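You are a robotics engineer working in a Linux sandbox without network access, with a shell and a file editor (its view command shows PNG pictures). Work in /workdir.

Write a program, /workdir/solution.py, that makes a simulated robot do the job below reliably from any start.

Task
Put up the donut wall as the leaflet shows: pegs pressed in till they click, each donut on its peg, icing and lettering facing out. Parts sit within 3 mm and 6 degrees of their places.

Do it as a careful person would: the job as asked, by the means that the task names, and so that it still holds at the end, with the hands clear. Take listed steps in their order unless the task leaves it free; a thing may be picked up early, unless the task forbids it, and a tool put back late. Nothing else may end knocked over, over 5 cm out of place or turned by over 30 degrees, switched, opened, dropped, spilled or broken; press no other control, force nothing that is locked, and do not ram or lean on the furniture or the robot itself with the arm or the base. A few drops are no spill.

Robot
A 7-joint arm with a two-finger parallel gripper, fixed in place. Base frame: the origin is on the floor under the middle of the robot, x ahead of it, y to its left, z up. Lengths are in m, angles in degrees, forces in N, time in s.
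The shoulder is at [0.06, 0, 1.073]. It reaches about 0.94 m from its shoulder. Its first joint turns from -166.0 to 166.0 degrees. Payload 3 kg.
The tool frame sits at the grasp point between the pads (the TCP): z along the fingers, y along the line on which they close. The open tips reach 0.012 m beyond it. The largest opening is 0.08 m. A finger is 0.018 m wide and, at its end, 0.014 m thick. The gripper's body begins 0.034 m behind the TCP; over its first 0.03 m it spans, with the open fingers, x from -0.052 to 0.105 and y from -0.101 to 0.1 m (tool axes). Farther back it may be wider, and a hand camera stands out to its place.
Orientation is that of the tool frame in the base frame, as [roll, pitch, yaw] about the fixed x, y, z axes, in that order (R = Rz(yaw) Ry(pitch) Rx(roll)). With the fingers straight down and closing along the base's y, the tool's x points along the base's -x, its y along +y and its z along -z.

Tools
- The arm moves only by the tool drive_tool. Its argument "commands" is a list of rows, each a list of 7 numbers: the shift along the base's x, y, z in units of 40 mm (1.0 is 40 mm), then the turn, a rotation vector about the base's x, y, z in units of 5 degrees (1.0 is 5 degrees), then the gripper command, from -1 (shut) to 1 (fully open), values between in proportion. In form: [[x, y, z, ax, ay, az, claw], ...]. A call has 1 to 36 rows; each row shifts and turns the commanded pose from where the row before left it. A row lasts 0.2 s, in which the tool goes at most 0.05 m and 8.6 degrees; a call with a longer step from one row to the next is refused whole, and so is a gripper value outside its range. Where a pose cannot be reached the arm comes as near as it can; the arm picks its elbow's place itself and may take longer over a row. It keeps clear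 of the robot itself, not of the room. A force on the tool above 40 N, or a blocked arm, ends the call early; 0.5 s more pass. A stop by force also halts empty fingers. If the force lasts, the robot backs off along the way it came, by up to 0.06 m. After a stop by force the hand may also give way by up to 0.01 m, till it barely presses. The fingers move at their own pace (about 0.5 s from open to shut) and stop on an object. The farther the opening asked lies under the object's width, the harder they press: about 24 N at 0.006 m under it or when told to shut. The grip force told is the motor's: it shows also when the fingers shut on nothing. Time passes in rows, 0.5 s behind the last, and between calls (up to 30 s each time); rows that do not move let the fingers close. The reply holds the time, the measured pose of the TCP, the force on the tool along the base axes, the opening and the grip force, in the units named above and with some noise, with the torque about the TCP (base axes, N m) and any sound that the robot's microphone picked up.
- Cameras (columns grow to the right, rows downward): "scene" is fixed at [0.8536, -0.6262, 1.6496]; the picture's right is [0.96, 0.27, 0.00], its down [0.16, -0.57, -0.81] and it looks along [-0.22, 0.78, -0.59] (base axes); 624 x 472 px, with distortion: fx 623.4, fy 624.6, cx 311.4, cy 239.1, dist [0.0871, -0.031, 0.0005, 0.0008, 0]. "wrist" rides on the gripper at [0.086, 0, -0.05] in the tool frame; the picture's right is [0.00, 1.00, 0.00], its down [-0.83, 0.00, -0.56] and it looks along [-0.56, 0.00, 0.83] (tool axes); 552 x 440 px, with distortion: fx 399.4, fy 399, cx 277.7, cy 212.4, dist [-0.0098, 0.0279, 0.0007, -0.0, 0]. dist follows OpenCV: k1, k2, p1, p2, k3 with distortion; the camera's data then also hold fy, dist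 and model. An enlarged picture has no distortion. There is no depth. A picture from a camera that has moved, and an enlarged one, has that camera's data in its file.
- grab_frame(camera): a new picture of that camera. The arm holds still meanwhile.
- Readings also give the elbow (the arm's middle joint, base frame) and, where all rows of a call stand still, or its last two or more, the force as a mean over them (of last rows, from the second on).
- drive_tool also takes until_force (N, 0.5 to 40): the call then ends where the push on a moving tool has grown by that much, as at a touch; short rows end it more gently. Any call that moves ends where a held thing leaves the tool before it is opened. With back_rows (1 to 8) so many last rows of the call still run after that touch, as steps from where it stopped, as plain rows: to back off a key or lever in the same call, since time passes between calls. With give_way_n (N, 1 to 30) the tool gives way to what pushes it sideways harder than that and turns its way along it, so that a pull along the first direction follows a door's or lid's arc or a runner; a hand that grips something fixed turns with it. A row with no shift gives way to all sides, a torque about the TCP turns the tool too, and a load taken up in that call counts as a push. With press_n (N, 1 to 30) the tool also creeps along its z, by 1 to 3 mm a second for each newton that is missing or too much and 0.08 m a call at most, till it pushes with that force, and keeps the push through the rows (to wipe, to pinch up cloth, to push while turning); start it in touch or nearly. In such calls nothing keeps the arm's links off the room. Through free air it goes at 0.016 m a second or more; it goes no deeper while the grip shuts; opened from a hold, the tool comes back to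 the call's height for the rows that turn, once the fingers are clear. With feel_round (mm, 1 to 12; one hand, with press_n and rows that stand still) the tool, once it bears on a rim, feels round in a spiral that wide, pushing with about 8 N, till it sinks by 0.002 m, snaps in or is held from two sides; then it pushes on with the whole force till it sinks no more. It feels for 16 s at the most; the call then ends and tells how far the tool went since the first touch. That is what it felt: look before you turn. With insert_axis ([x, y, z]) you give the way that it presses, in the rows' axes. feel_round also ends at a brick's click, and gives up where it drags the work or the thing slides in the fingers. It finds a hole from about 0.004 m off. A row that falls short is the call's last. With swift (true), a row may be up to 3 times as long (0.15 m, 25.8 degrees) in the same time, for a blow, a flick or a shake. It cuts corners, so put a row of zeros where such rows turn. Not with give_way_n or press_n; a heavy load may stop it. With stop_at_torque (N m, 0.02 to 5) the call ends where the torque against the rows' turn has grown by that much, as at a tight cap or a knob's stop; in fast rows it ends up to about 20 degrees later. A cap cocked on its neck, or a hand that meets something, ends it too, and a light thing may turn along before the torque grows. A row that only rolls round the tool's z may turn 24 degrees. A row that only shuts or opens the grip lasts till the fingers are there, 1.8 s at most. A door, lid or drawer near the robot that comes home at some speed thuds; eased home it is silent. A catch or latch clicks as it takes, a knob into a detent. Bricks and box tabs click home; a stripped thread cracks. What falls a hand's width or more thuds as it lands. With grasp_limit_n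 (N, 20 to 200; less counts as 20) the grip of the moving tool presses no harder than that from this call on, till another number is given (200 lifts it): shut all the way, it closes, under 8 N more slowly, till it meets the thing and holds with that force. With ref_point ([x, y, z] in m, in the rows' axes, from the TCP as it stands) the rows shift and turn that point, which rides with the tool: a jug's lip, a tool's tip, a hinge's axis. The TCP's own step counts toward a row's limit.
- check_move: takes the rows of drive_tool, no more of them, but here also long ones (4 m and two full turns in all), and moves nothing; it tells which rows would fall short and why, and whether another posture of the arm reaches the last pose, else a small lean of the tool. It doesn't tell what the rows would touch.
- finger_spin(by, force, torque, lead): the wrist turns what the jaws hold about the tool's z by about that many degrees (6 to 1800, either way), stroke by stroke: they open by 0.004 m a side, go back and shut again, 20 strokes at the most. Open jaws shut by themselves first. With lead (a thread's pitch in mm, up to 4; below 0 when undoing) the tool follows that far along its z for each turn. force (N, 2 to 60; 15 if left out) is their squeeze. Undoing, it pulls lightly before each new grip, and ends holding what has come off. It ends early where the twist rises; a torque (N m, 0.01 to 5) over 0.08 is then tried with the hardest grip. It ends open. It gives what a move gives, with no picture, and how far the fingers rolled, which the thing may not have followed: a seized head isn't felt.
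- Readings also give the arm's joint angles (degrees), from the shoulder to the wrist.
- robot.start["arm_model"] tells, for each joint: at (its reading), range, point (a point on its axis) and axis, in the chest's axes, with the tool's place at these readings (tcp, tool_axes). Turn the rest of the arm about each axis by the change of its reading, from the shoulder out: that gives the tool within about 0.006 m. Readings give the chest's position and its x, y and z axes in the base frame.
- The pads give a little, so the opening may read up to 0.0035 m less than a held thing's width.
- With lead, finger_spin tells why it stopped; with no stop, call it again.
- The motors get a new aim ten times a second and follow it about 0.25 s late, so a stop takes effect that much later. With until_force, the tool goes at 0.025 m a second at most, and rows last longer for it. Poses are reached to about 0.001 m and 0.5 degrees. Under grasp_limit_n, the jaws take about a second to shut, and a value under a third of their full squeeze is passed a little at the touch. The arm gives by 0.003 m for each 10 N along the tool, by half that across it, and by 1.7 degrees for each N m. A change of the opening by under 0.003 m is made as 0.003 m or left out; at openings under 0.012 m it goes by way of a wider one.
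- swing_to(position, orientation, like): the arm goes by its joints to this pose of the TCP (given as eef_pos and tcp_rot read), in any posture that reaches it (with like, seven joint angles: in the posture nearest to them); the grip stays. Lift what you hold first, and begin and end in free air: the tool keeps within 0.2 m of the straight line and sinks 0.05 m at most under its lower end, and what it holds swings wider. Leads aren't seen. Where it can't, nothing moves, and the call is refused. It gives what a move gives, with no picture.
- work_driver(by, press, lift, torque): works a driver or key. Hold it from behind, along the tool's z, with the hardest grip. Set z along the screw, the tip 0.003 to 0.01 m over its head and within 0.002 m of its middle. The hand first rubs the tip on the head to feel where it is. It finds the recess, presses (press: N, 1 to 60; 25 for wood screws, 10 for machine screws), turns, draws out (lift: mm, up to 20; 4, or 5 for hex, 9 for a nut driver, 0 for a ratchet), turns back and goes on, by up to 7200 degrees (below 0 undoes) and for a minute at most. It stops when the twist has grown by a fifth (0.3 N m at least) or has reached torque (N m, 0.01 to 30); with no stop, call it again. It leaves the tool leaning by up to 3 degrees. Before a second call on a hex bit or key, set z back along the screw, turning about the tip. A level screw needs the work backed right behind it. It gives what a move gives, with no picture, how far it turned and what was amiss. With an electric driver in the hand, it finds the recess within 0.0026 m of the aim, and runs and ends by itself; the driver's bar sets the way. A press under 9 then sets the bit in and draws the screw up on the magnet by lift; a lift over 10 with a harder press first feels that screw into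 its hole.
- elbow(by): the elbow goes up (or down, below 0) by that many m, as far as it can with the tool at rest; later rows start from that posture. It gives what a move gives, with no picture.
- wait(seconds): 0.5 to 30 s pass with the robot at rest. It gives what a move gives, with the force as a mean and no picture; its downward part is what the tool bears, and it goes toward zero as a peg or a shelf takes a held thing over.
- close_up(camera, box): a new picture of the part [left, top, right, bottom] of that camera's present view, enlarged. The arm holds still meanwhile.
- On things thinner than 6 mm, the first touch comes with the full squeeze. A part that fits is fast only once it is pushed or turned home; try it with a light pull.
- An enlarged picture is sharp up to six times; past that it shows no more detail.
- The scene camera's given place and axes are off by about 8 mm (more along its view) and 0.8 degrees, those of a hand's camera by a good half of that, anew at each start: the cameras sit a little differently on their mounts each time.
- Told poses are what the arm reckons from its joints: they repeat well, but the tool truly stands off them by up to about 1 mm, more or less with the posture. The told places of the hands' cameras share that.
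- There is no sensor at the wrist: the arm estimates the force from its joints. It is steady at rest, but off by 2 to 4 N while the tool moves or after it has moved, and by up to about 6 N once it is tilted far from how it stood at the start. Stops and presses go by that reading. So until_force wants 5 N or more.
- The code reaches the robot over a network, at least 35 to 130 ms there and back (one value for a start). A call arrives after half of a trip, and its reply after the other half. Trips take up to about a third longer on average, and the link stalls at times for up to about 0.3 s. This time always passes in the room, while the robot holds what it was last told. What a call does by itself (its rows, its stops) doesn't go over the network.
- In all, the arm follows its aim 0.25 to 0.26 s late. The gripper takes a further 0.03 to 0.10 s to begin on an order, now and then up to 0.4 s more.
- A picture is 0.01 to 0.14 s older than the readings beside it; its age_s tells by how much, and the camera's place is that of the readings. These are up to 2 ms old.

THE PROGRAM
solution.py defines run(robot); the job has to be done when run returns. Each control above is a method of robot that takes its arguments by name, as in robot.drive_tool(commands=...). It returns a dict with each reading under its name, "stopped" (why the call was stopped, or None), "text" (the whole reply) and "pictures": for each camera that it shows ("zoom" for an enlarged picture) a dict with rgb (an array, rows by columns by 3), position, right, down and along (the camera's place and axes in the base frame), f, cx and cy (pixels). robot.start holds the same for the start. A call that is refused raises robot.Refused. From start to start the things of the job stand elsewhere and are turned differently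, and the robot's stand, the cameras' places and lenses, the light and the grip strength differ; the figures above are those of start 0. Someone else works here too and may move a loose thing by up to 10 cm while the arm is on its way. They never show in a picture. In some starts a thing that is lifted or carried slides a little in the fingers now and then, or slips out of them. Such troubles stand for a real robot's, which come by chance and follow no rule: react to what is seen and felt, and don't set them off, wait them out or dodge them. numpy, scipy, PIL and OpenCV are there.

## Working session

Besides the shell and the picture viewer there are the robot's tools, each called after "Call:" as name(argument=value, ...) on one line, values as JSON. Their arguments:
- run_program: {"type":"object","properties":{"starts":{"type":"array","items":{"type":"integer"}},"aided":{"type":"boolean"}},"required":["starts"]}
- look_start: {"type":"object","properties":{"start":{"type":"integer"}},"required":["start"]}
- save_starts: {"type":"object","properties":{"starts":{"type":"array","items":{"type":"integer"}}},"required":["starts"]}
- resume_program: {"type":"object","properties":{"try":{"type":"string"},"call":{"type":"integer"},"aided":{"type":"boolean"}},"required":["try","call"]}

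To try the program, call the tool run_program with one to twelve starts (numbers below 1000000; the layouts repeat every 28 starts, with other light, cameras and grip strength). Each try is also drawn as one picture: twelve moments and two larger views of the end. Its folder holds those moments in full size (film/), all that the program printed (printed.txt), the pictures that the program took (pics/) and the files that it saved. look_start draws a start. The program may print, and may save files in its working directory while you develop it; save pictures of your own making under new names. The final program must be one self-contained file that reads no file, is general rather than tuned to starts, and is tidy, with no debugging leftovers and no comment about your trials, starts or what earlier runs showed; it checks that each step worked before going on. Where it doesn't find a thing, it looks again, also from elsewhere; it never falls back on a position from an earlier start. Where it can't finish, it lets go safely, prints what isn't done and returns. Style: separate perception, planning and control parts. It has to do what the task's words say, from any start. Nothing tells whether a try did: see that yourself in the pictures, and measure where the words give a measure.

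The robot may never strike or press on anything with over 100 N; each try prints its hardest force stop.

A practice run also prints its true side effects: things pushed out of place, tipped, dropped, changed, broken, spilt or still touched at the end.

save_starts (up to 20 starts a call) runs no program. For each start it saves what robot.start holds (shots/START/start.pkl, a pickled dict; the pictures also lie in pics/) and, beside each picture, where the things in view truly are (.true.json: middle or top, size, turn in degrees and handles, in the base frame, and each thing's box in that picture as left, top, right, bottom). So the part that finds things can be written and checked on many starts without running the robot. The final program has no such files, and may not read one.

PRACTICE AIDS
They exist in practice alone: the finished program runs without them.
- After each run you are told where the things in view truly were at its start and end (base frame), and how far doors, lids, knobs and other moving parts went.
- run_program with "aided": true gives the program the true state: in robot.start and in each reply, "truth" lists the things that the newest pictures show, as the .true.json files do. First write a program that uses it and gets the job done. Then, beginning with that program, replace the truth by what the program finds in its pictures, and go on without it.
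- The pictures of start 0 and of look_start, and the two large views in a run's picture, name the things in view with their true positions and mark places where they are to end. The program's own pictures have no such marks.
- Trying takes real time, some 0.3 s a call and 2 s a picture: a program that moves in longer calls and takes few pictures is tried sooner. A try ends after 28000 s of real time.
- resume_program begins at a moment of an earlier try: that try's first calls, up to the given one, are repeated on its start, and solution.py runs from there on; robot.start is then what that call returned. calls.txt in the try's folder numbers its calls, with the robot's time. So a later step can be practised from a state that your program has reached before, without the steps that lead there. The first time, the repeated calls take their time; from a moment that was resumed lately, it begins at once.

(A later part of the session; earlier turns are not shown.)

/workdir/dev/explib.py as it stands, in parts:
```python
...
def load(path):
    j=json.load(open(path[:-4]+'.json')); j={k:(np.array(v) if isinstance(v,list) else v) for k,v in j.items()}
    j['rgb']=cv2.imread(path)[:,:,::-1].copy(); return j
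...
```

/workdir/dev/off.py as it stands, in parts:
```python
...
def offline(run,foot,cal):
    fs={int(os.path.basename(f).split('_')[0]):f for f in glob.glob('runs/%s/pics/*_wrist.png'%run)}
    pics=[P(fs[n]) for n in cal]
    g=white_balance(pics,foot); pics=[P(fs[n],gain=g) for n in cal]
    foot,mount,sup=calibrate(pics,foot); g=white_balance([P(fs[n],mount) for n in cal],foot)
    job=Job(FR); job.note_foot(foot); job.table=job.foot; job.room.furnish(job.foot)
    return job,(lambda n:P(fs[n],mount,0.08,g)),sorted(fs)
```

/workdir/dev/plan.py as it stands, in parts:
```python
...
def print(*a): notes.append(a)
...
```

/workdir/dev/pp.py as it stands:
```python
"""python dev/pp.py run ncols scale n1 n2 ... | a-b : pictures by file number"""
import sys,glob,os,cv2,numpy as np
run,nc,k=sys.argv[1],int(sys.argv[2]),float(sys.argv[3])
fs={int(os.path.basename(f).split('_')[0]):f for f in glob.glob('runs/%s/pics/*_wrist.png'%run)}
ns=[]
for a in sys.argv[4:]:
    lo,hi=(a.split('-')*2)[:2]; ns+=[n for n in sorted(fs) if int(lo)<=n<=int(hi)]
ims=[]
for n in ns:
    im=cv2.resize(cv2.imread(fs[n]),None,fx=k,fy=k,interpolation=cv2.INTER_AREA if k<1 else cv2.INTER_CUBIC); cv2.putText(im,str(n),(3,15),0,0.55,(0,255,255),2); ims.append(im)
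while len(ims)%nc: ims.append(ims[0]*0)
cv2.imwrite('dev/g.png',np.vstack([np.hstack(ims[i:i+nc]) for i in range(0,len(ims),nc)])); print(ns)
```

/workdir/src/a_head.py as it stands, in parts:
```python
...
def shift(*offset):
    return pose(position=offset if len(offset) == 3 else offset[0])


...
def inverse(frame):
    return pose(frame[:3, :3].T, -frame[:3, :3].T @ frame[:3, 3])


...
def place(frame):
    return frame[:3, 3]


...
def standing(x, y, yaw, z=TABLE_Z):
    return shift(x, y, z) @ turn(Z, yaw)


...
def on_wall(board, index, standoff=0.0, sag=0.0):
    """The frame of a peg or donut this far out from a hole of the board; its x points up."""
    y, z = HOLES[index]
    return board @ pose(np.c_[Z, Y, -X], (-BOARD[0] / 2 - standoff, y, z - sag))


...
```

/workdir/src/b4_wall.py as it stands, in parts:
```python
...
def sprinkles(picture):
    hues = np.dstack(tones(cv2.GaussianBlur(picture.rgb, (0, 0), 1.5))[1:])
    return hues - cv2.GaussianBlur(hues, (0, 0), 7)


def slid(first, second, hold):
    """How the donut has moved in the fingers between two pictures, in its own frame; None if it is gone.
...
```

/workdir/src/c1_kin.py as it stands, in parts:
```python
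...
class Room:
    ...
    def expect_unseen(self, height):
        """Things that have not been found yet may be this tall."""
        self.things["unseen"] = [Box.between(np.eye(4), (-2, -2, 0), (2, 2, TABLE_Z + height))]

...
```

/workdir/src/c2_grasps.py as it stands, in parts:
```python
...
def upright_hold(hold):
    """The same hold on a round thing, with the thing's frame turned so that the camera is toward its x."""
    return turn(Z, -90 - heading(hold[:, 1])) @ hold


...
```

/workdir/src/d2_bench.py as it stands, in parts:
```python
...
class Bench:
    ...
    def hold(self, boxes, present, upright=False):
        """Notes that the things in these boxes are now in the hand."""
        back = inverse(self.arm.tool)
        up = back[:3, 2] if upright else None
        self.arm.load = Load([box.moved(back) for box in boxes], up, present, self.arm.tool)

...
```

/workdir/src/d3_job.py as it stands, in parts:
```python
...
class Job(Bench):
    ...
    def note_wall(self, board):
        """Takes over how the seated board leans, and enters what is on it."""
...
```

Call:
resume_program(try="042_start219", call=413, aided=true)

```text
start 219: the program ran to its end; ended at 652 s after 4 calls; force stops 0; side effects: dw white1 is still touched; picture: runs/044_start219/film.png
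truly, at the start (base frame, m): peg board middle [0.35, 0.802, 0.856], turned 50.0 degrees; donut sign middle [0.563, 0.454, 0.761], turned 134.0 degrees; pink ring donut middle [0.637, 0.33, 0.75], turned -142.0 degrees; brown ring donut middle [0.424, 0.469, 0.75], turned 4.0 degrees; white ring donut middle [0.791, 0.377, 0.755], turned 160.0 degrees; white ring donut middle [0.841, 0.277, 0.757], turned 70.0 degrees; pink ring donut middle [0.715, 0.271, 0.757], turned 39.0 degrees; brown ring donut middle [0.845, 0.145, 0.755], turned -105.0 degrees; donut peg middle [0.335, 0.582, 0.773], turned -20.0 degrees; donut peg middle [0.351, 0.627, 0.773], turned -20.0 degrees; donut peg middle [0.368, 0.673, 0.773], turned -20.0 degrees; donut peg middle [0.38, 0.566, 0.773], turned -20.0 degrees; donut peg middle [0.396, 0.611, 0.773], turned -20.0 degrees; donut peg middle [0.413, 0.656, 0.773], turned -20.0 degrees; peg holder middle [0.374, 0.619, 0.748], turned -20.0 degrees
truly, at the end (base frame, m): peg board middle [0.626, 0.533, 0.856], turned -45.0 degrees; donut sign middle [0.625, 0.533, 0.969], turned -45.0 degrees; pink ring donut middle [0.549, 0.577, 0.903], turned 146.0 degrees; brown ring donut middle [0.609, 0.516, 0.903], turned 135.0 degrees; white ring donut middle [0.669, 0.456, 0.903], turned -45.0 degrees; white ring donut middle [0.516, 0.543, 0.827], turned -43.0 degrees; pink ring donut middle [0.715, 0.271, 0.757], turned 39.0 degrees; brown ring donut middle [0.845, 0.145, 0.755], turned -105.0 degrees; donut peg middle [0.67, 0.457, 0.905], turned 135.0 degrees; donut peg middle [0.61, 0.517, 0.905], turned 135.0 degrees; donut peg middle [0.55, 0.577, 0.905], turned -165.0 degrees; donut peg middle [0.67, 0.457, 0.83], turned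 136.0 degrees; donut peg middle [0.611, 0.517, 0.831], turned 136.0 degrees; donut peg middle [0.55, 0.577, 0.831], turned -132.0 degrees; marble foot middle [0.629, 0.537, 0.756], turned -45.0 degrees; board holder middle [0.35, 0.802, 0.757], turned -40.0 degrees
time: 648.5
eef_pos: [0.511, 0.5386, 0.8298]
tcp_rot: [178.1, -79.4, 46.7]
force: [-0.5, 0.8, 0.9]
torque: [0.07, -0.38, -0.29]
opening: 0.0504
grip_force: 1.2
joint angles: [103.1, 62.5, -51.9, 109.9, -163.1, 43.5, 37.0]
elbow: [0.0538, 0.3109, 1.1741]
joints allow a turn about the tool's z of: [90.0, -280.0]
chest position: [-
0 {'name': 'pink ring donut', 'centre': [0.549, 0.577, 0.903], 'size': [0.054, 0.054, 0.021], 'yaw': 146.0, 'tilt': 92, 'foot_top_z': [0.87, 0.935]}
0 {'name': 'brown ring donut', 'centre': [0.609, 0.516, 0.903], 'size': [0.054, 0.054, 0.021], 'yaw': 135.0, 'tilt': 91, 'foot_top_z': [0.87, 0.935]}
0 {'name': 'white ring donut', 'centre': [0.669, 0.456, 0.903], 'size': [0.054, 0.054, 0.021], 'yaw': -45.0, 'tilt': 92, 'foot_top_z': [0.865, 0.941]}
0 {'name': 'white ring donut', 'centre': [0.516, 0.543, 0.827], 'size': [0.054, 0.054, 0.021], 'yaw': -43.0, 'tilt': 80, 'foot_top_z': [0.792, 0.861]}
0 {'name': 'pink ring donut', 'centre': [0.715, 0.271, 0.757], 'size': [0.054, 0.054, 0.021], 'yaw': 39.0, 'tilt': 0, 'foot_top_z': [0.747, 0.768]}
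0 {'name': 'brown ring donut', 'centre': [0.845, 0.145, 0.755], 'size': [0.054, 0.054, 0.021], 'yaw': -105.0, 'tilt': 12, 'foot_top_z': [0.737, 0.773]}
1 {'name': 'pink ring donut', 'centre': [0.549, 0.577, 0.903], 'size': [0.054, 0.054, 0.021], 'yaw': 146.0, 'tilt': 92, 'foot_top_z': [0.87, 0.935]}
1 {'name': 'brown ring donut', 'centre': [0.609, 0.516, 0.903], 'size': [0.054, 0.054, 0.021], 'yaw': 135.0, 'tilt': 91, 'foot_top_z': [0.87, 0.935]}
1 {'name': 'white ring donut', 'centre': [0.669, 0.456, 0.903], 'size': [0.054, 0.054, 0.021], 'yaw': -45.0, 'tilt': 92, 'foot_top_z': [0.865, 0.941]}
1 {'name': 'white ring donut', 'centre': [0.516, 0.543, 0.827], 'size': [0.054, 0.054, 0.021], 'yaw': -43.0, 'tilt': 80, 'foot_top_z': [0.792, 0.861]}
1 {'name': 'pink ring donut', 'centre': [0.715, 0.271, 0.757], 'size': [0.054, 0.054, 0.021], 'yaw': 39.0, 'tilt': 0, 'foot_top_z': [0.747, 0.768]}
1 {'name': 'brown ring donut', 'centre': [0.845, 0.145, 0.755], 'size': [0.054, 0.054, 0.021], 'yaw': -105.0, 'tilt': 12, 'foot_top_z': [0.737, 0.773]}
```

```bash
cd /workdir && sh mkfinal.sh >/dev/null; cmp solution.py dev/final_041.py && echo restored; cat dev/off.py; cat dev/t106.py; grep -n "def slid" -A48 src/b3_small.py src/b2_things.py src/b4_wall.py src/b5_fallen.py | cut -d- -f3- | head -80
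```

```text
restored
"""offline: a Job for an unaided run, calibrated from its own pictures"""
exec(open('/workdir/dev/plan0.py').read().split('def world')[0])
def offline(run,foot,cal):
    fs={int(os.path.basename(f).split('_')[0]):f for f in glob.glob('runs/%s/pics/*_wrist.png'%run)}
    pics=[P(fs[n]) for n in cal]
    g=white_balance(pics,foot); pics=[P(fs[n],gain=g) for n in cal]
    foot,mount,sup=calibrate(pics,foot); g=white_balance([P(fs[n],mount) for n in cal],foot)
    job=Job(FR); job.note_foot(foot); job.table=job.foot; job.room.furnish(job.foot)
    return job,(lambda n:P(fs[n],mount,0.08,g)),sorted(fs)
exec(open('/workdir/dev/off.py').read())
job,pic,ns=offline('031_start106',standing(0.828,-0.165,0),[13,16,18,22,26])
job.board_up=job.sign_up=True; job.pegs_in=set(range(6)); job.donuts_on={0,1,2}; job.note_wall(job.seat); job.room.expect_unseen(0.022)
job.peg_holder=standing(0.693,0.121,15); job.note_pegs([])
pt=np.array([0.739,-0.162,0.764]); foot,=job.room.things['foot']; known=job.room.boxes_of('hung pegs','hung donuts')
scr=lambda p:p.behind([b for n in SCREENS for b in job.room.things.get(n,[])],0.003)
for group in ((1307,1418,1821),):
    close=[scr(pic(n)) for n in group]
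    d=locate(close,donut_shape('white'),pt+(0.005,0.005,0),known); print(d[:3,2],np.degrees(np.arccos(d[2,2])),face_of(close[0],d))
    save('dev/g.png',tile([draw(p,donut_shape('white').outline,d) for p in close],3))
for on in ({0,1,2},{0,1,2,4,5}):
    job.donuts_on=on; job.note_wall(job.seat)
    opts=job.donut_grasps(d,close[0],DONUT_HOLDS); print('direct',len(opts))
    for index in (2,3):
        room=job.without(d); o=room.choose(opts,job.arm.joints,lambda o: room.choose(job.donut_way(room,index,o.hold),o.joints)); print(index,o and (o.cost,o.tools[1].round(2)))
    opts=job.donut_grasps(d,close[0],TURNING_HOLDS); print('turning',len(opts), sum(np.isfinite(job.room.follow(o.tools)[1]) for o in opts))
    table=scr(pic(1271)); job.see_table=lambda:table; job.take_donut=lambda *a:print('take',a[2].cost,a[2].tools[1].round(2)) or 1/0
    try: job.lay_out_donut('white',d,close[0])
    except (Trouble,ZeroDivisionError) as e: print(e)
src/b4_wall.py:64:def slid(first, second, hold):
    """How the donut has moved in the fingers between two pictures, in its own frame; None if it is gone.

    Its sprinkles are matched; it can shift between the pads, and turn about the line that joins them.
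    """
    out = np.tile([bearing(angle) for angle in range(0, 360, 3)], (4, 1))
    radius, height = np.repeat([[0.024, 0.0235, 0.018, 0.013], [0, 0.005, 0.0095, 0.007]], 120, 1)[:, :, None]
    spots, normals = radius * out + height * Z, unit((radius - 0.018) * out + height * Z)

    def in_room(picture, step):
        squashed = spots * (1, picture.opening / (2 * DONUT_RADIUS), 1)
        return carry(picture.tool @ inverse(hold) @ nudge([step[0], 0, step[1], 0, step[2], 0]), squashed)

    facing = (normals * unit(carry(hold, place(CAMERA)) - spots)).sum(1) > 0.35
    spots = spots[facing & first.shows(in_room(first, np.zeros(3)), rim=8)]
    if len(spots) < 20:
        return None
    wanted = unit(first.sample(first.project(in_room(first, np.zeros(3))), sprinkles(first)).ravel())
    pattern = sprinkles(second)

    def likeness(step):
        found = second.sample(second.project(in_room(second, step)), pattern).ravel()
        return unit(found) @ wanted - 0.001 * np.sum((step / (0.002, 0.002, 4)) ** 2)

    best = np.zeros(3)
    for size, count in ((1, 6), (0.4, 2), (0.15, 2)):
        best = max(best + size * grid(*[np.arange(-count, count + 1)] * 3) * (0.0012, 0.0012, 4), key=likeness)
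    print("slid", (best * (1000, 1000, 1)).round(1), round(likeness(best), 2))  # DEV
    return nudge([best[0], 0, best[1], 0, best[2], 0]) if likeness(best) > 0.45 else None
```

```bash
cd /workdir && cat src/c1_kin.py
```

```text
# ------------------------------------------------------------------------------------------------
# Planning: kinematics, clearance and routes
# ------------------------------------------------------------------------------------------------
SHOULDER = np.array([0.06, 0, 1.073])
UPPER_ARM, FOREARM, HAND = np.array([[0.0825, 0, 0.316], [-0.0825, 0, 0.384], [-0.088, 0, 0.207]])
LIMITS = np.radians([[-164, 164], [-99, 99], [-164, 164], [6, 174], [-164, 164], [-33, 179], [-209, 119]])
JOINT_COST = np.array([1.0, 1.0, 0.8, 0.8, 0.6, 0.6, 0.4])
# Link (0 upper arm, 1 forearm, 2 its turning part, 3 wrist), place in the link, radius.
ARM_BALLS = [(0, (0, 0, 0.12), 0.07), (0, (0, 0, 0.22), 0.07), (0, (0.0825, 0.045, 0.316), 0.065),
             (0, (0.0825, -0.045, 0.316), 0.065), (1, (-0.0825, 0, 0.09), 0.065), (1, (-0.0825, 0, 0.16), 0.062),
             (2, (0, 0.06, -0.16), 0.045), (2, (0, 0.08, -0.11), 0.04), (2, (0, 0.08, -0.06), 0.042),
             (2, (0, 0.07, 0), 0.055), (3, (0, 0, 0), 0.052), (3, (-0.045, 0, 0), 0.05), (3, (-0.088, 0, -0.015), 0.05),
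             (3, (-0.088, 0, 0.025), 0.048), (3, (-0.088, 0, 0.065), 0.046)]
HAND_BOXES = [Box.between(np.eye(4), low, high) for low, high in (
    ((-0.022, -0.102, -0.065), (0.022, 0.102, -0.034)), ((-0.031, -0.102, -0.105), (0.031, 0.102, -0.065)),
    ((-0.052, -0.017, -0.085), (-0.025, 0.017, -0.044)), ((0.025, -0.015, -0.112), (0.095, 0.015, -0.075)),
    ((0.071, -0.02, -0.082), (0.107, 0.02, -0.046)), ((-0.042, -0.042, -0.16), (0.042, 0.042, -0.105)))]


def spin(angle, i, j):
    """Rotation matrices that turn axis i toward axis j."""
    result = np.zeros(np.shape(angle) + (3, 3))
    result[..., 3 - i - j, 3 - i - j] = 1
    result[..., i, i] = result[..., j, j] = np.cos(angle)
    result[..., j, i], result[..., i, j] = np.sin(angle), -np.sin(angle)
    return result


def about_z(angle):
    return spin(angle, 0, 1)


def about_y(angle):
    return spin(angle, 2, 0)


def forward(joints):
    """The tool's poses, and the rotation and origin of each link."""
    q = np.moveaxis(np.asarray(joints), -1, 0)
    upper = about_z(q[0]) @ about_y(q[1]) @ about_z(q[2])
    fore, elbow = upper @ about_y(q[3]), SHOULDER + upper @ UPPER_ARM
    roll, wrist = fore @ about_z(q[4]), elbow + fore @ FOREARM
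    hand = roll @ about_y(q[5])
    tool = np.zeros(hand.shape[:-2] + (4, 4))
    tool[..., :3, :3], tool[..., :3, 3], tool[..., 3, 3] = hand @ about_z(q[6]), wrist + hand @ HAND, 1
    return tool, [(upper, SHOULDER), (fore, elbow), (roll, wrist), (hand, wrist)]


def leeway(joints):
    """How far the joints are from their limits, and the elbow from being straight."""
    return np.minimum(np.minimum(joints - LIMITS[:, 0], LIMITS[:, 1] - joints).min(-1), joints[..., 3] - 0.58)


def within_reach(tools):
    """Whether the arm is long enough for these poses of the tool."""
    flange = tools[:, :3, 3] - HAND[2] * tools[:, :3, 2] - SHOULDER
    along, across = (flange * tools[:, :3, 2]).sum(1), np.linalg.norm(np.cross(flange, tools[:, :3, 2]), axis=1)
    return np.hypot(along, across + HAND[0]) < np.linalg.norm(UPPER_ARM) + np.linalg.norm(FOREARM) - 0.002


def postures(tool):
    """All postures that reach this pose of the tool, sampled along the last joint."""
    q7 = np.arange(*LIMITS[6], np.radians(2))
    hand = tool[:3, :3] @ about_z(-q7)
    reach = place(tool) - hand @ HAND - SHOULDER
    upper, fore = np.linalg.norm(UPPER_ARM), np.linalg.norm(FOREARM)
    bend = ((reach * reach).sum(1) - upper ** 2 - fore ** 2) / (2 * upper * fore)
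    q4 = np.arccos(np.clip(bend, -1, 1)) + np.arctan2(*UPPER_ARM[::2]) - np.arctan2(*FOREARM[::2])
    in_fore, in_hand = about_y(-q4) @ UPPER_ARM + FOREARM, np.einsum("nji,nj->ni", hand, reach)
    sine = -in_hand[:, 1] / in_fore[:, 0]
    usable = (np.abs(bend) < 1) & (np.abs(sine) <= 1)
    q7, hand, q4, in_fore, in_hand, sine = (item[usable] for item in (q7, hand, q4, in_fore, in_hand, sine))
    found = []
    for q5 in (np.arcsin(sine), np.copysign(np.pi, sine) - np.arcsin(sine)):
        q6 = np.arctan2(in_fore[:, 0] * np.cos(q5), in_fore[:, 2]) - np.arctan2(in_hand[:, 0], in_hand[:, 2])
        q6 = (q6 + np.pi) % (2 * np.pi) - np.pi
        arm = hand @ about_y(-q6) @ about_z(-q5) @ about_y(-q4)
        for s in (1, -1):
            found.append(np.c_[np.arctan2(s * arm[:, 1, 2], s * arm[:, 0, 2]), s * np.arccos(arm[:, 2, 2].clip(-1, 1)),
                               np.arctan2(s * arm[:, 2, 1], -s * arm[:, 2, 0]), q4, q5, q6, q7])
    found = np.vstack(found)
    return found[leeway(found) > 0.02]


def joint_distance(first, second):
    return np.linalg.norm((first - second) * JOINT_COST, axis=-1)


def stacked(boxes):
    return np.array([box.frame for box in boxes]), np.array([box.half for box in boxes])


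def point_gaps(points, frames, half):
    """The distance of each point from each of the stacked boxes."""
    local = np.einsum("bji,...bj->...bi", frames[:, :3, :3], points[..., None, :] - frames[:, :3, 3])
    return np.linalg.norm(np.maximum(np.abs(local) - half, 0), axis=-1)


def box_gaps(tools, carried, obstacles):
    """For each tool pose, a lower bound of the gap between the boxes that it carries and the obstacles."""
    (frames, own), (others, other) = stacked(carried), stacked(obstacles)
    frames = tools[:, None] @ frames
    gaps = point_gaps(frames[..., :3, 3], others, other) - np.linalg.norm(own, axis=1)[:, None]
    near = np.nonzero(gaps < 0.05)
    frames, own, others, other = frames[near[:2]], own[near[1]], others[near[2]], other[near[2]]
    axes = frames[:, :3, :3].swapaxes(1, 2) @ others[:, :3, :3]
    offset, size = np.einsum("nji,nj->ni", frames[:, :3, :3], others[:, :3, 3] - frames[:, :3, 3]), np.abs(axes)
    gap = np.maximum((np.abs(offset) - own - np.einsum("nij,nj->ni", size, other)).max(1),
                     (np.abs(np.einsum("nij,ni->nj", axes, offset)) - other
                      - np.einsum("nij,ni->nj", size, own)).max(1))
    for i, j in itertools.product(range(3), repeat=2):
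        a, b, c, d = (i + 1) % 3, (i + 2) % 3, (j + 1) % 3, (j + 2) % 3
        across = (np.abs(offset[:, b] * axes[:, a, j] - offset[:, a] * axes[:, b, j])
                  - own[:, a] * size[:, b, j] - own[:, b] * size[:, a, j]
                  - other[:, c] * size[:, i, d] - other[:, d] * size[:, i, c])
        length = np.sqrt(np.maximum(1 - axes[:, i, j] ** 2, 0))
        gap = np.where(length > 0.05, np.maximum(gap, across / np.maximum(length, 0.05)), gap)
    gaps[near] = np.maximum(gaps[near], gap)
    return gaps.min((1, 2))


def arm_gaps(joints, obstacles):
    """For each posture, the gap between the arm's links and the obstacles or the arm's own column."""
    links = forward(joints)[1]
    balls = np.stack([links[link][1] + links[link][0] @ np.array(at) for link, at, _ in ARM_BALLS], 1)
    radii = np.array([radius for _, _, radius in ARM_BALLS])
    room = point_gaps(balls, *stacked(obstacles)).min(-1) - radii
    above = np.maximum(balls[:, 6:, 2] - SHOULDER[2], 0)
    column = np.hypot(np.linalg.norm(balls[:, 6:, :2] - SHOULDER[:2], axis=-1), above) - radii[6:] - 0.1
    return np.minimum(room.min(1), column.min(1))


# A way to do something: the tool's poses in turn, how it holds a thing, and the posture to begin in.
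Option = collections.namedtuple("Option", "cost tools hold joints", defaults=(None, None))


class Room:
    """What the arm has to keep clear of, as named lists of boxes; and where the fingers have been already."""

    def __init__(self):
        self.things = {"table": [Box.between(np.eye(4), (-2, -2, 0), (2, 2, TABLE_Z))],
                       "mast": [Box.between(np.eye(4), (-0.21, 0.11, 0), (-0.09, 0.23, 2))]}
        self.middle, self.grasps_tried = np.eye(4), []
        self.expect_unseen(0.23)

    def expect_unseen(self, height):
        """Things that have not been found yet may be this tall."""
        self.things["unseen"] = [Box.between(np.eye(4), (-2, -2, 0), (2, 2, TABLE_Z + height))]

    def furnish(self, foot):
        """Enters what stands round the foot: the wall, the leaflet and the light-up letters."""
        self.middle, leaflet = foot, foot @ shift(0.085, 0, 0) @ turn(Y, 35)
        self.things.update(wall=[Box.between(foot, (0.32, -2, 0), (1, 2, 2))],
                           leaflet=[Box.between(leaflet, (0, -0.50, 0), (0.2, -0.02, 0.34))],
                           letters=[Box.between(foot, (-0.03, 0.55, 0), (0.1, 2, 0.045)),
                                    Box.between(foot, (0.0, 0.57, 0), (0.09, 2, 0.22))])

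    def supposing(self, **changes):
        """The room as it would be after these changes."""
        room = copy.copy(self)
        room.things = {**self.things, **changes}
        return room

    def boxes(self, but=()):
        return [box for name, boxes in self.things.items() if name not in but for box in boxes]

    def boxes_of(self, *names):
        return [box for name in names for box in self.things.get(name, [])]

    def hand_gap(self, tools, opening, load=(), but=()):
        return box_gaps(np.reshape(tools, (-1, 4, 4)), HAND_BOXES + finger_boxes(opening) + list(load), self.boxes(but))

    def inside(self, points):
        """How far points lie within the table's edges."""
        x, y, _ = np.moveaxis(carry(inverse(self.middle), points), -1, 0)
        return np.min([x + 0.295, 0.3 - x, y + 0.455, 0.7 - y], 0)

    def exposure(self, joints):
        """How high a carried thing is over the table; near and beyond its edges that counts for more."""
        points = forward(joints)[0][:, :3, 3]
        return points[:, 2] - TABLE_Z + 2 * np.maximum(0.07 - self.inside(points), 0)

    def gap(self, joints, opening, load, up=None):
        """The clearance of each posture; none where the tool's direction `up` leans too far."""
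        tools = forward(joints)[0]
        own = Box.between(shift(SHOULDER), (-0.1, -0.1, -0.4), (0.1, 0.1, 0.1))
        carried = HAND_BOXES + finger_boxes(opening) + list(load)
        gap = np.minimum(box_gaps(tools, carried, self.boxes() + [own]), arm_gaps(joints, self.boxes()))
        return gap if up is None else np.where(tools[:, 2, :3] @ up > 0.85, gap, -1)

    def follow(self, tools, near=None):
        """The best posture from which the arm can run through these poses in turn, and its cost."""
        joints = cost = None
        for tool in reversed(tools):
            here = postures(tool)
            if not len(here):
                return None, np.inf
            gap = arm_gaps(here, self.boxes())
            own = (8 * np.maximum(0.25 - leeway(here), 0) + 40 * np.maximum(0.04 - gap, 0)
                   + 4 * np.maximum(SHOULDER[2] + 0.05 - forward(here)[1][1][1][:, 2], 0))
            own[gap < 0.008] = np.inf
            if joints is not None:
                way = joint_distance(here[:, None], joints)
                own = np.maximum(own, (cost + np.where(way < 1.0, 0.3 * way, np.inf)).min(1))
            joints, cost = here, own
        if near is not None:
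            cost = cost + 0.3 * joint_distance(joints, near)
        return (joints[np.argmin(cost)], cost.min()) if np.isfinite(cost.min()) else (None, np.inf)

    def choose(self, options, near, sequel=lambda option: option):
        """The best option, with the posture to begin it in, or None. `sequel` tells how it would go on, if it can."""
        best, lowest = None, np.inf
        for option in sorted(options, key=lambda option: option.cost):
            if option.cost >= lowest:
                break
            joints, effort = self.follow(option.tools, near)
            option = option._replace(joints=joints)
            then = option.cost + effort < lowest and sequel(option)
            total = option.cost + effort + 0.3 * joint_distance(joints, then.joints) if then else np.inf
            if total < lowest:
                best, lowest = option, total
        return best

    def choose_first(self, options, near, sequel):
        """As `choose`, for sequels that take long to work out: the easiest option that can go on, and its sequel."""
        ways = [(option, *self.follow(option.tools, near))
                for option in sorted(options, key=lambda option: option.cost)[:150]]
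        for option, joints, effort in sorted(ways, key=lambda way: way[0].cost + way[2]):
            then = np.isfinite(effort) and sequel(option._replace(joints=joints))
            if then:
                return option._replace(joints=joints), then
        return None, None

    def route(self, start, goal, held, margin, detour, random):
        """Postures by which the arm gets to the goal with this margin, or None. `held` is as for `gap`.

        The exposure stays within `detour` of that at the ends. A tree grows from either end till the two meet.
        """
        ends = np.array([start, goal])
        end_gaps, ceiling = self.gap(ends, *held), self.exposure(ends).max() + detour

        def advance(first, second):
            """How far the arm gets from one posture toward another, and whether that is all the way."""
            way = np.linspace(first, second, 2 + int(joint_distance(first, second) / 0.04))
            need = np.minimum(margin, (end_gaps - 0.004 + 2 * margin * joint_distance(way[:, None], ends)).min(1))
            for k in range(0, len(way), 16):
                stretch = way[k:k + 16]
                blocked = np.flatnonzero((self.gap(stretch, *held) < need[k:k + 16])
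                                         | (self.exposure(stretch) > ceiling))
                if len(blocked):
                    return way[max(k + blocked[0] - 3, 0)], False
            return second, True

        def grow(tree, target):
            path = min(tree, key=lambda path: joint_distance(path[-1], target))
            reached, arrived = advance(path[-1], target)
            if joint_distance(reached, path[-1]) > 0.05 or arrived:
                path = path + [reached]
                tree.append(path)
            return path, arrived

        def straighten(path):
            path = [stop for a, b in zip(path, path[1:]) for stop in np.linspace(a, b, 4)[:-1]] + path[-1:]
            kept = [0]
            while kept[-1] < len(path) - 1:
                direct = (k for k in range(len(path) - 1, kept[-1] + 1, -1) if advance(path[kept[-1]], path[k])[1])
                kept.append(next(direct, kept[-1] + 1))
            return [path[k] for k in kept]

        if advance(start, goal)[1]:
            return [goal]
        trees, upward = ([[start]], [[goal]]), []
        for (rise, draw), end in itertools.product(((0.05, 0), (0.15, 0), (0.15, 0.2), (0.28, 0), (0.28, 0.2)), ends):
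            tool = forward(end)[0]
            higher = postures(shift(rise * Z + draw * (SHOULDER - place(tool))) @ tool)
            upward.append(higher[np.argmin(joint_distance(higher, end))] if len(higher) else end)
        for count in range(600):
            side = count % 2
            around = trees[side][random.integers(len(trees[side]))][-1]
            target = (around + 0.4 * random.random() * (ends[1 - side] - around)
                      + 0.6 * random.random() * random.standard_normal(7))
            target = upward[count] if count < len(upward) else np.clip(target, LIMITS[:, 0] + 0.1, LIMITS[:, 1] - 0.1)
            path, _ = grow(trees[side], np.maximum(target, [-9, -9, -9, 0.6, -9, -9, -9]))
            other, met = grow(trees[1 - side], path[-1])
            if met:
                path = path + other[-2::-1]
                return straighten(straighten(path if side else path[::-1])[::-1])[1:]
        return None
```

```bash
cd /workdir && cat dev/plan0.py | head -40; cat > dev/t219.py <<'EOF'
exec(open('/workdir/dev/off.py').read())
job,pic,ns=offline('042_start219',standing(0.629,0.537,45),[13,16,20,24,26])
job.board_up=job.sign_up=True; job.pegs_in=set(range(6)); job.donuts_on={0,1,2}; job.note_wall(job.seat); job.room.expect_unseen(0.022)
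for n in (452,458,464,536,545,549):
    p=pic(n); t=inverse(on_wall(job.seat,3))@p.tool
    print(n,place(p.tool).round(4),'in peg frame',(place(t)*1000).round(1),t[:3,2].round(3), json.load(open('runs/042_start219/pics/%d_wrist.json'%n)).keys())
EOF
python dev/t219.py; python dev/pp.py 042_start219 3 0.9 442-464 536-549
```

```text
exec(open('/workdir/dev/lib.py').read())
exec(''.join(open(f).read() for f in sorted(glob.glob('/workdir/src/d*.py'))))
class FR:
    start=dict(tcp_rot=[-180,0,-180],eef_pos=[0.2154,0.4126,1.0658],opening=0.08,grip_force=0); start['joint angles']=[69.3,-18,0,138.8,0,59.1,69.4]
def world(run,stage):
    S=shots(run); job=Job(FR); foot=np.array(json.load(open(run+'/state.json'))['foot']); job.note_foot(foot); job.table=job.foot; job.room.furnish(foot)
    T=[i for i in S if i['kind']=='scene'][-1]['truth']+[t for i in S[:12] for t in i['truth']]
    g=lambda n:[t for t in T if n in t['name']][0]
    job.board_up=True; job.sign_up=stage>0; job.pegs_in=set(range(1,6)) if stage==1 else set(range(6)) if stage>1 else set(); job.note_wall(job.seat)
    h=g('board holder'); job.room.things['board holder']=[Box.on(standing(*h['centre'][:2],h['yaw']),BOARD_HOLDER)]
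    h=g('peg holder'); job.peg_holder=standing(*h['centre'][:2],h['yaw']); job.note_pegs([]); job.room.expect_unseen(0.022 if stage else 0.06)
    tgt=carry(foot,(-0.15,0,0)); best=min((i for i in S if i['kind']=='wrist' and 'survey' in i['tag']),key=lambda i:np.linalg.norm(place(ground(pic_of(i),TABLE_Z))-tgt))
    pic=pic_of(best); job.see_table=lambda:pic; job.off=np.linalg.norm(place(ground(pic,TABLE_Z))-tgt)
    return job,pic
class Done(Exception): pass
def done(*a): raise Done(a)
rng=np.random.default_rng(int(sys.argv[2]) if len(sys.argv)>2 and sys.argv[2].isdigit() else 0); print0=print; notes=[]
452 [0.5193 0.4143 0.7548] in peg frame [-75.2 -93.4 153.7] [-1.    -0.002 -0.   ] dict_keys(['position', 'right', 'down', 'along', 'f', 'cx', 'cy', 'fy', 'dist', 'model', 'age_s'])
458 [0.497  0.5251 0.8289] in peg frame [-1.1  0.8 91.2] [ 0.009 -0.002 -1.   ] dict_keys(['position', 'right', 'down', 'along', 'f', 'cx', 'cy', 'fy', 'dist', 'model', 'age_s'])
464 [0.5399 0.567  0.8293] in peg frame [-0.7  0.1 31.3] [-0.184 -0.004 -0.983] dict_keys(['position', 'right', 'down', 'along', 'f', 'cx', 'cy', 'fy', 'dist', 'model', 'age_s'])
536 [0.4738 0.4365 0.7545] in peg frame [-75.5 -45.6 170.2] [-1.    -0.001 -0.003] dict_keys(['position', 'right', 'down', 'along', 'f', 'cx', 'cy', 'fy', 'dist', 'model', 'age_s'])
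545 [0.4971 0.5242 0.8288] in peg frame [-1.2 -0.  91.8] [ 0.011  0.004 -1.   ] dict_keys(['position', 'right', 'down', 'along', 'f', 'cx', 'cy', 'fy', 'dist', 'model', 'age_s'])
549 [0.545  0.5712 0.8311] in peg frame [ 1.1 -0.6 24.7] [-0.001 -0.006 -1.   ] dict_keys(['position', 'right', 'down', 'along', 'f', 'cx', 'cy', 'fy', 'dist', 'model', 'age_s'])
[442, 452, 458, 464, 536, 545, 549]
```

View /workdir/dev/g.png

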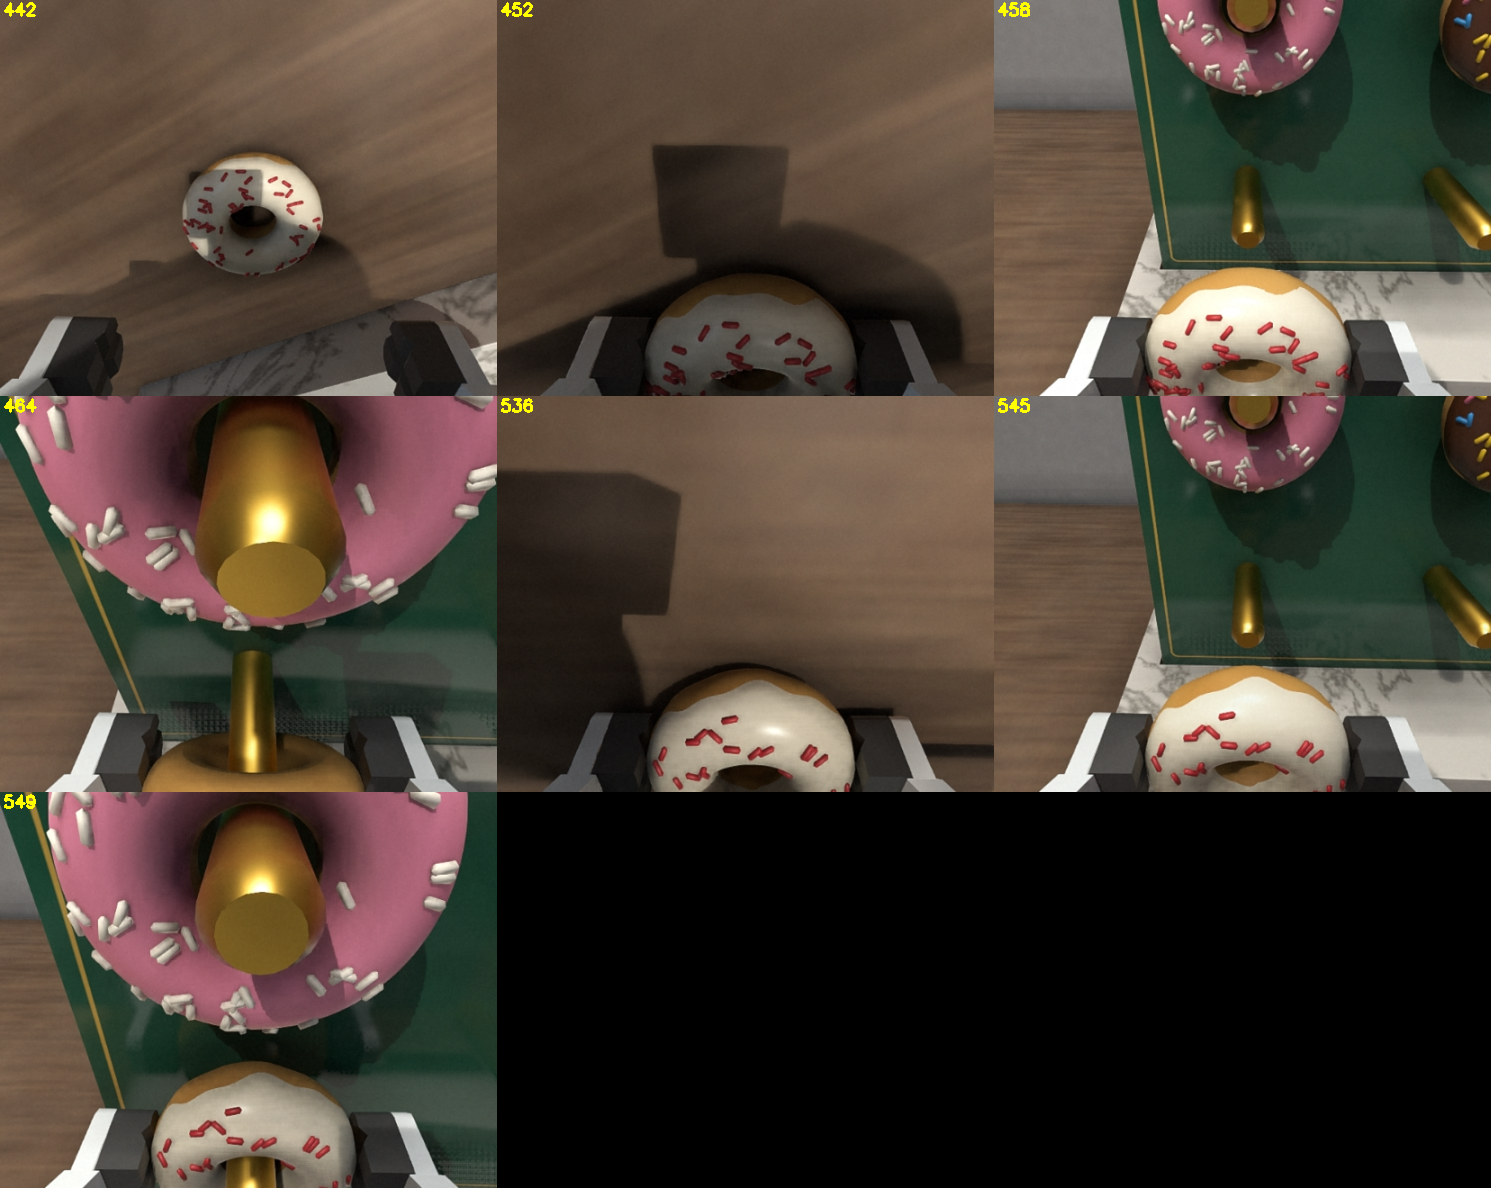

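```bash
cd /workdir && sed -n 1,63p src/b4_wall.py; cat dev/lib.py; cat > dev/t219b.py <<'EOF'
exec(open('/workdir/dev/off.py').read())
job,pic,ns=offline('042_start219',standing(0.629,0.537,45),[13,16,20,24,26])
a,b=pic(452),pic(458); a.opening=b.opening=0.0504
d=shift(*place(a.tool)[:2],0.75); hold=upright_hold(inverse(d)@a.tool); print(hold.round(4))
slid(a,b,hold)
a,b=pic(536),pic(545); a.opening=b.opening=0.0504
slid(a,b,hold)
a,b=pic(452),pic(458)
S=lambda p:np.clip(128+sprinkles(p)/np.abs(sprinkles(p)[310:430,180:380]).max()*127,0,255).astype(np.uint8)[280:440,130:430]
print(sprinkles(a).shape)
cv2.imwrite('dev/g.png',cv2.resize(np.hstack([S(a),S(b)]),None,fx=2.5,fy=2.5))
EOF
python dev/t219b.py
```

```text
# ------------------------------------------------------------------------------------------------
# Perception: the wall as it goes up
# ------------------------------------------------------------------------------------------------
def wall_outline(eye, empty_holes, bare_pegs):
    """The edges of the board in its slot, of its empty holes, and of its pegs near their shoulders."""
    x, y = -BOARD[0] / 2, BOARD[1] / 2
    parts = [board_outline(eye),
             edge((x - 0.0004, -y, SLOT[2]), (x - 0.0004, y, SLOT[2]), Z, unit(0.15 * GREEN - LIGHT), 0.004)]
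    out = np.array([(0, *bearing(angle)[:2]) for angle in np.arange(0, 360, 22.5)])
    parts += [curve((x, *HOLES[index]) + HOLE_RADIUS * out, np.cross(X, out), -out, WARM) for index in empty_holes]
    for index in bare_pegs:
        samples = part_outline(peg_outline, on_wall(np.eye(4), index), eye)
        parts.append(samples[samples[:, 0, 0] > x - 0.012])
    return np.concatenate(parts)


def fit_wall(picture, guesses, empty_holes, bare_pegs, enough=0.5):
    """The seated board's pose as this picture has it, or None."""
    board, support, _ = max((fit([picture], lambda eye: wall_outline(eye, empty_holes, bare_pegs), guess,
                                 [0.0015, 0.0015, 0.0015, 0.25, 1.5, 0.3], 0.007) for guess in guesses),
                            key=lambda result: result[1])
    return board if support > enough else None


def aligned(picture, seen, board):
    """The picture with its camera moved so that the board, seen at one pose, is at the other."""
    other = copy.copy(picture)
    other.told = board @ inverse(seen) @ picture.told
    return other


def fit_hung_sign(pictures, home):
    """The sign on its tab with the lettering out, or None."""
    sign, support, _ = fit(pictures, lambda eye: box_outline(SIGN, eye, None), home, [0.001, 0.004, 0.008, 4, 1, 1],
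                           0.008, 1.0)
    facings = [lettering(picture, sign) for picture in pictures]
    faces_out = any(facing is not None and facing[:, 0] @ sign[:, 0] > 0 for facing in facings)
    return sign if support > 0.72 and faces_out else None


def fit_hung_donut(pictures, board, index):
    """The donut that hangs anywhere on this peg, or None. Its icing makes it seem a millimetre further out."""
    others = [box for other in range(len(HOLES)) if other != index
              for box in donut_boxes(donut_place(board, other))]
    tip = Box.between(on_wall(board, index), (-PEG_RADIUS, -PEG_RADIUS, 0.024), (PEG_RADIUS, PEG_RADIUS, PEG_BODY))
    pictures = [picture.behind(others + [tip], 0.001) for picture in pictures]
    fits = [fit(pictures, lambda eye: donut_outline(eye, ICINGS[index]), donut_place(board, index) @ shift(0, 0, out),
                [0.001, 0.001, 0.006, 6, 3, 0], 0.009, swell=1.0) for out in (0, 0.011, 0.021)]
    donut, support, _ = max(fits, key=lambda found: found[1] + 0.1 * (found is fits[0]))
    print("hung", index, [round(found[1], 2) for found in fits], [round(carry(inverse(donut_place(board, index)), place(found[0]))[2] * 1000, 1) for found in fits])  # DEV
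    return donut @ shift(0, 0, -0.001) if support > 0.45 else None


# ------------------------------------------------------------------------------------------------
# Perception: the donut in the hand
# ------------------------------------------------------------------------------------------------
def sprinkles(picture):
    hues = np.dstack(tones(cv2.GaussianBlur(picture.rgb, (0, 0), 1.5))[1:])
    return hues - cv2.GaussianBlur(hues, (0, 0), 7)


import sys, json, glob, os, pickle, time
exec(''.join(open(f).read() for f in sorted(glob.glob('/workdir/src/[a-c]*.py'))))
np.set_printoptions(precision=4,suppress=True,linewidth=180)
def raw(path):
    j=json.load(open(path[:-4]+'.json')); j['rgb']=cv2.imread(path)[:,:,::-1].copy(); return j
def save(n,im):
    im=np.clip(im,0,255).astype(np.uint8); cv2.imwrite(n,im[:,:,::-1] if im.ndim==3 else im)
def tile(ims,n):
    ims=[np.clip(i if i.ndim==3 else np.dstack([i]*3),0,255).astype(np.uint8) for i in ims]
    h=max(i.shape[0] for i in ims); w=max(i.shape[1] for i in ims); o=[]
    for i in ims:
        c=np.zeros((h,w,3),np.uint8); c[:i.shape[0],:i.shape[1]]=i; o.append(c)
    while len(o)%n: o.append(o[0]*0)
    return np.vstack([np.hstack(o[k:k+n]) for k in range(0,len(o),n)])
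def label(im,t):
    im=np.ascontiguousarray(np.clip(im,0,255).astype(np.uint8)); cv2.putText(im,str(t),(3,13),0,0.45,(255,255,0),1); return im
def P(path,mount=np.eye(4),opening=0.08,gain=np.ones(3)):
    p=Picture(raw(path),mount,gain,opening); return p
def draw(pic,outline,frame,im=None,col=(0,255,0),k=1):
    im=cv2.resize(pic.rgb,None,fx=k,fy=k,interpolation=cv2.INTER_CUBIC).clip(0,255).astype(np.uint8) if im is None else im
    pts=carry(frame,outline(carry(inverse(frame),pic.eye))[:,0]); pts=pts[pic.shows(pts)]
    for u in pic.project(pts): cv2.circle(im,tuple(int(round(c*16)) for c in (u+0.5)*k-0.5),10,col,-1,cv2.LINE_AA,4)
    return im
def shots(run):
    idx=json.load(open(run+'/index.json')); fs=sorted((f for f in glob.glob(run+'/pics/*.png') if not os.path.basename(f).startswith('000')),key=lambda f:int(os.path.basename(f).split('_')[0]))
    fs=fs[-len(idx):]
    for i,f in zip(idx,fs): i['file']=f
    return idx
def pic_of(i,mount=None,gain=None): return P(i['file'],np.array(i['mount']) if mount is None else mount,i['opening'],np.array(i.get('gain',np.ones(3))) if gain is None else gain)
[[ 1.     -0.     -0.0012  0.    ]
 [ 0.     -1.      0.0019  0.    ]
 [-0.0012 -0.0019 -1.      0.0048]
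 [ 0.      0.      0.      1.    ]]
slid [  6.7  -3.8 -13.4] 0.43
slid [-0.7 -1.4  0. ] 0.99
(440, 552, 2)Traceback (most recent call last):
  File "/workdir/dev/t219b.py", line 11, in <module>
    cv2.imwrite('dev/g.png',cv2.resize(np.hstack([S(a),S(b)]),None,fx=2.5,fy=2.5))
    ~~~~~~~~~~~^^^^^^^^^^^^^^^^^^^^^^^^^^^^^^^^^^^^^^^^^^^^^^^^^^^^^^^^^^^^^^^^^^^
cv2.error: OpenCV(4.12.0) /io/opencv/modules/imgcodecs/src/loadsave.cpp:1058: error: (-215:Assertion failed) image.channels() == 1 || image.channels() == 3 || image.channels() == 4 in function 'imwrite_'
```

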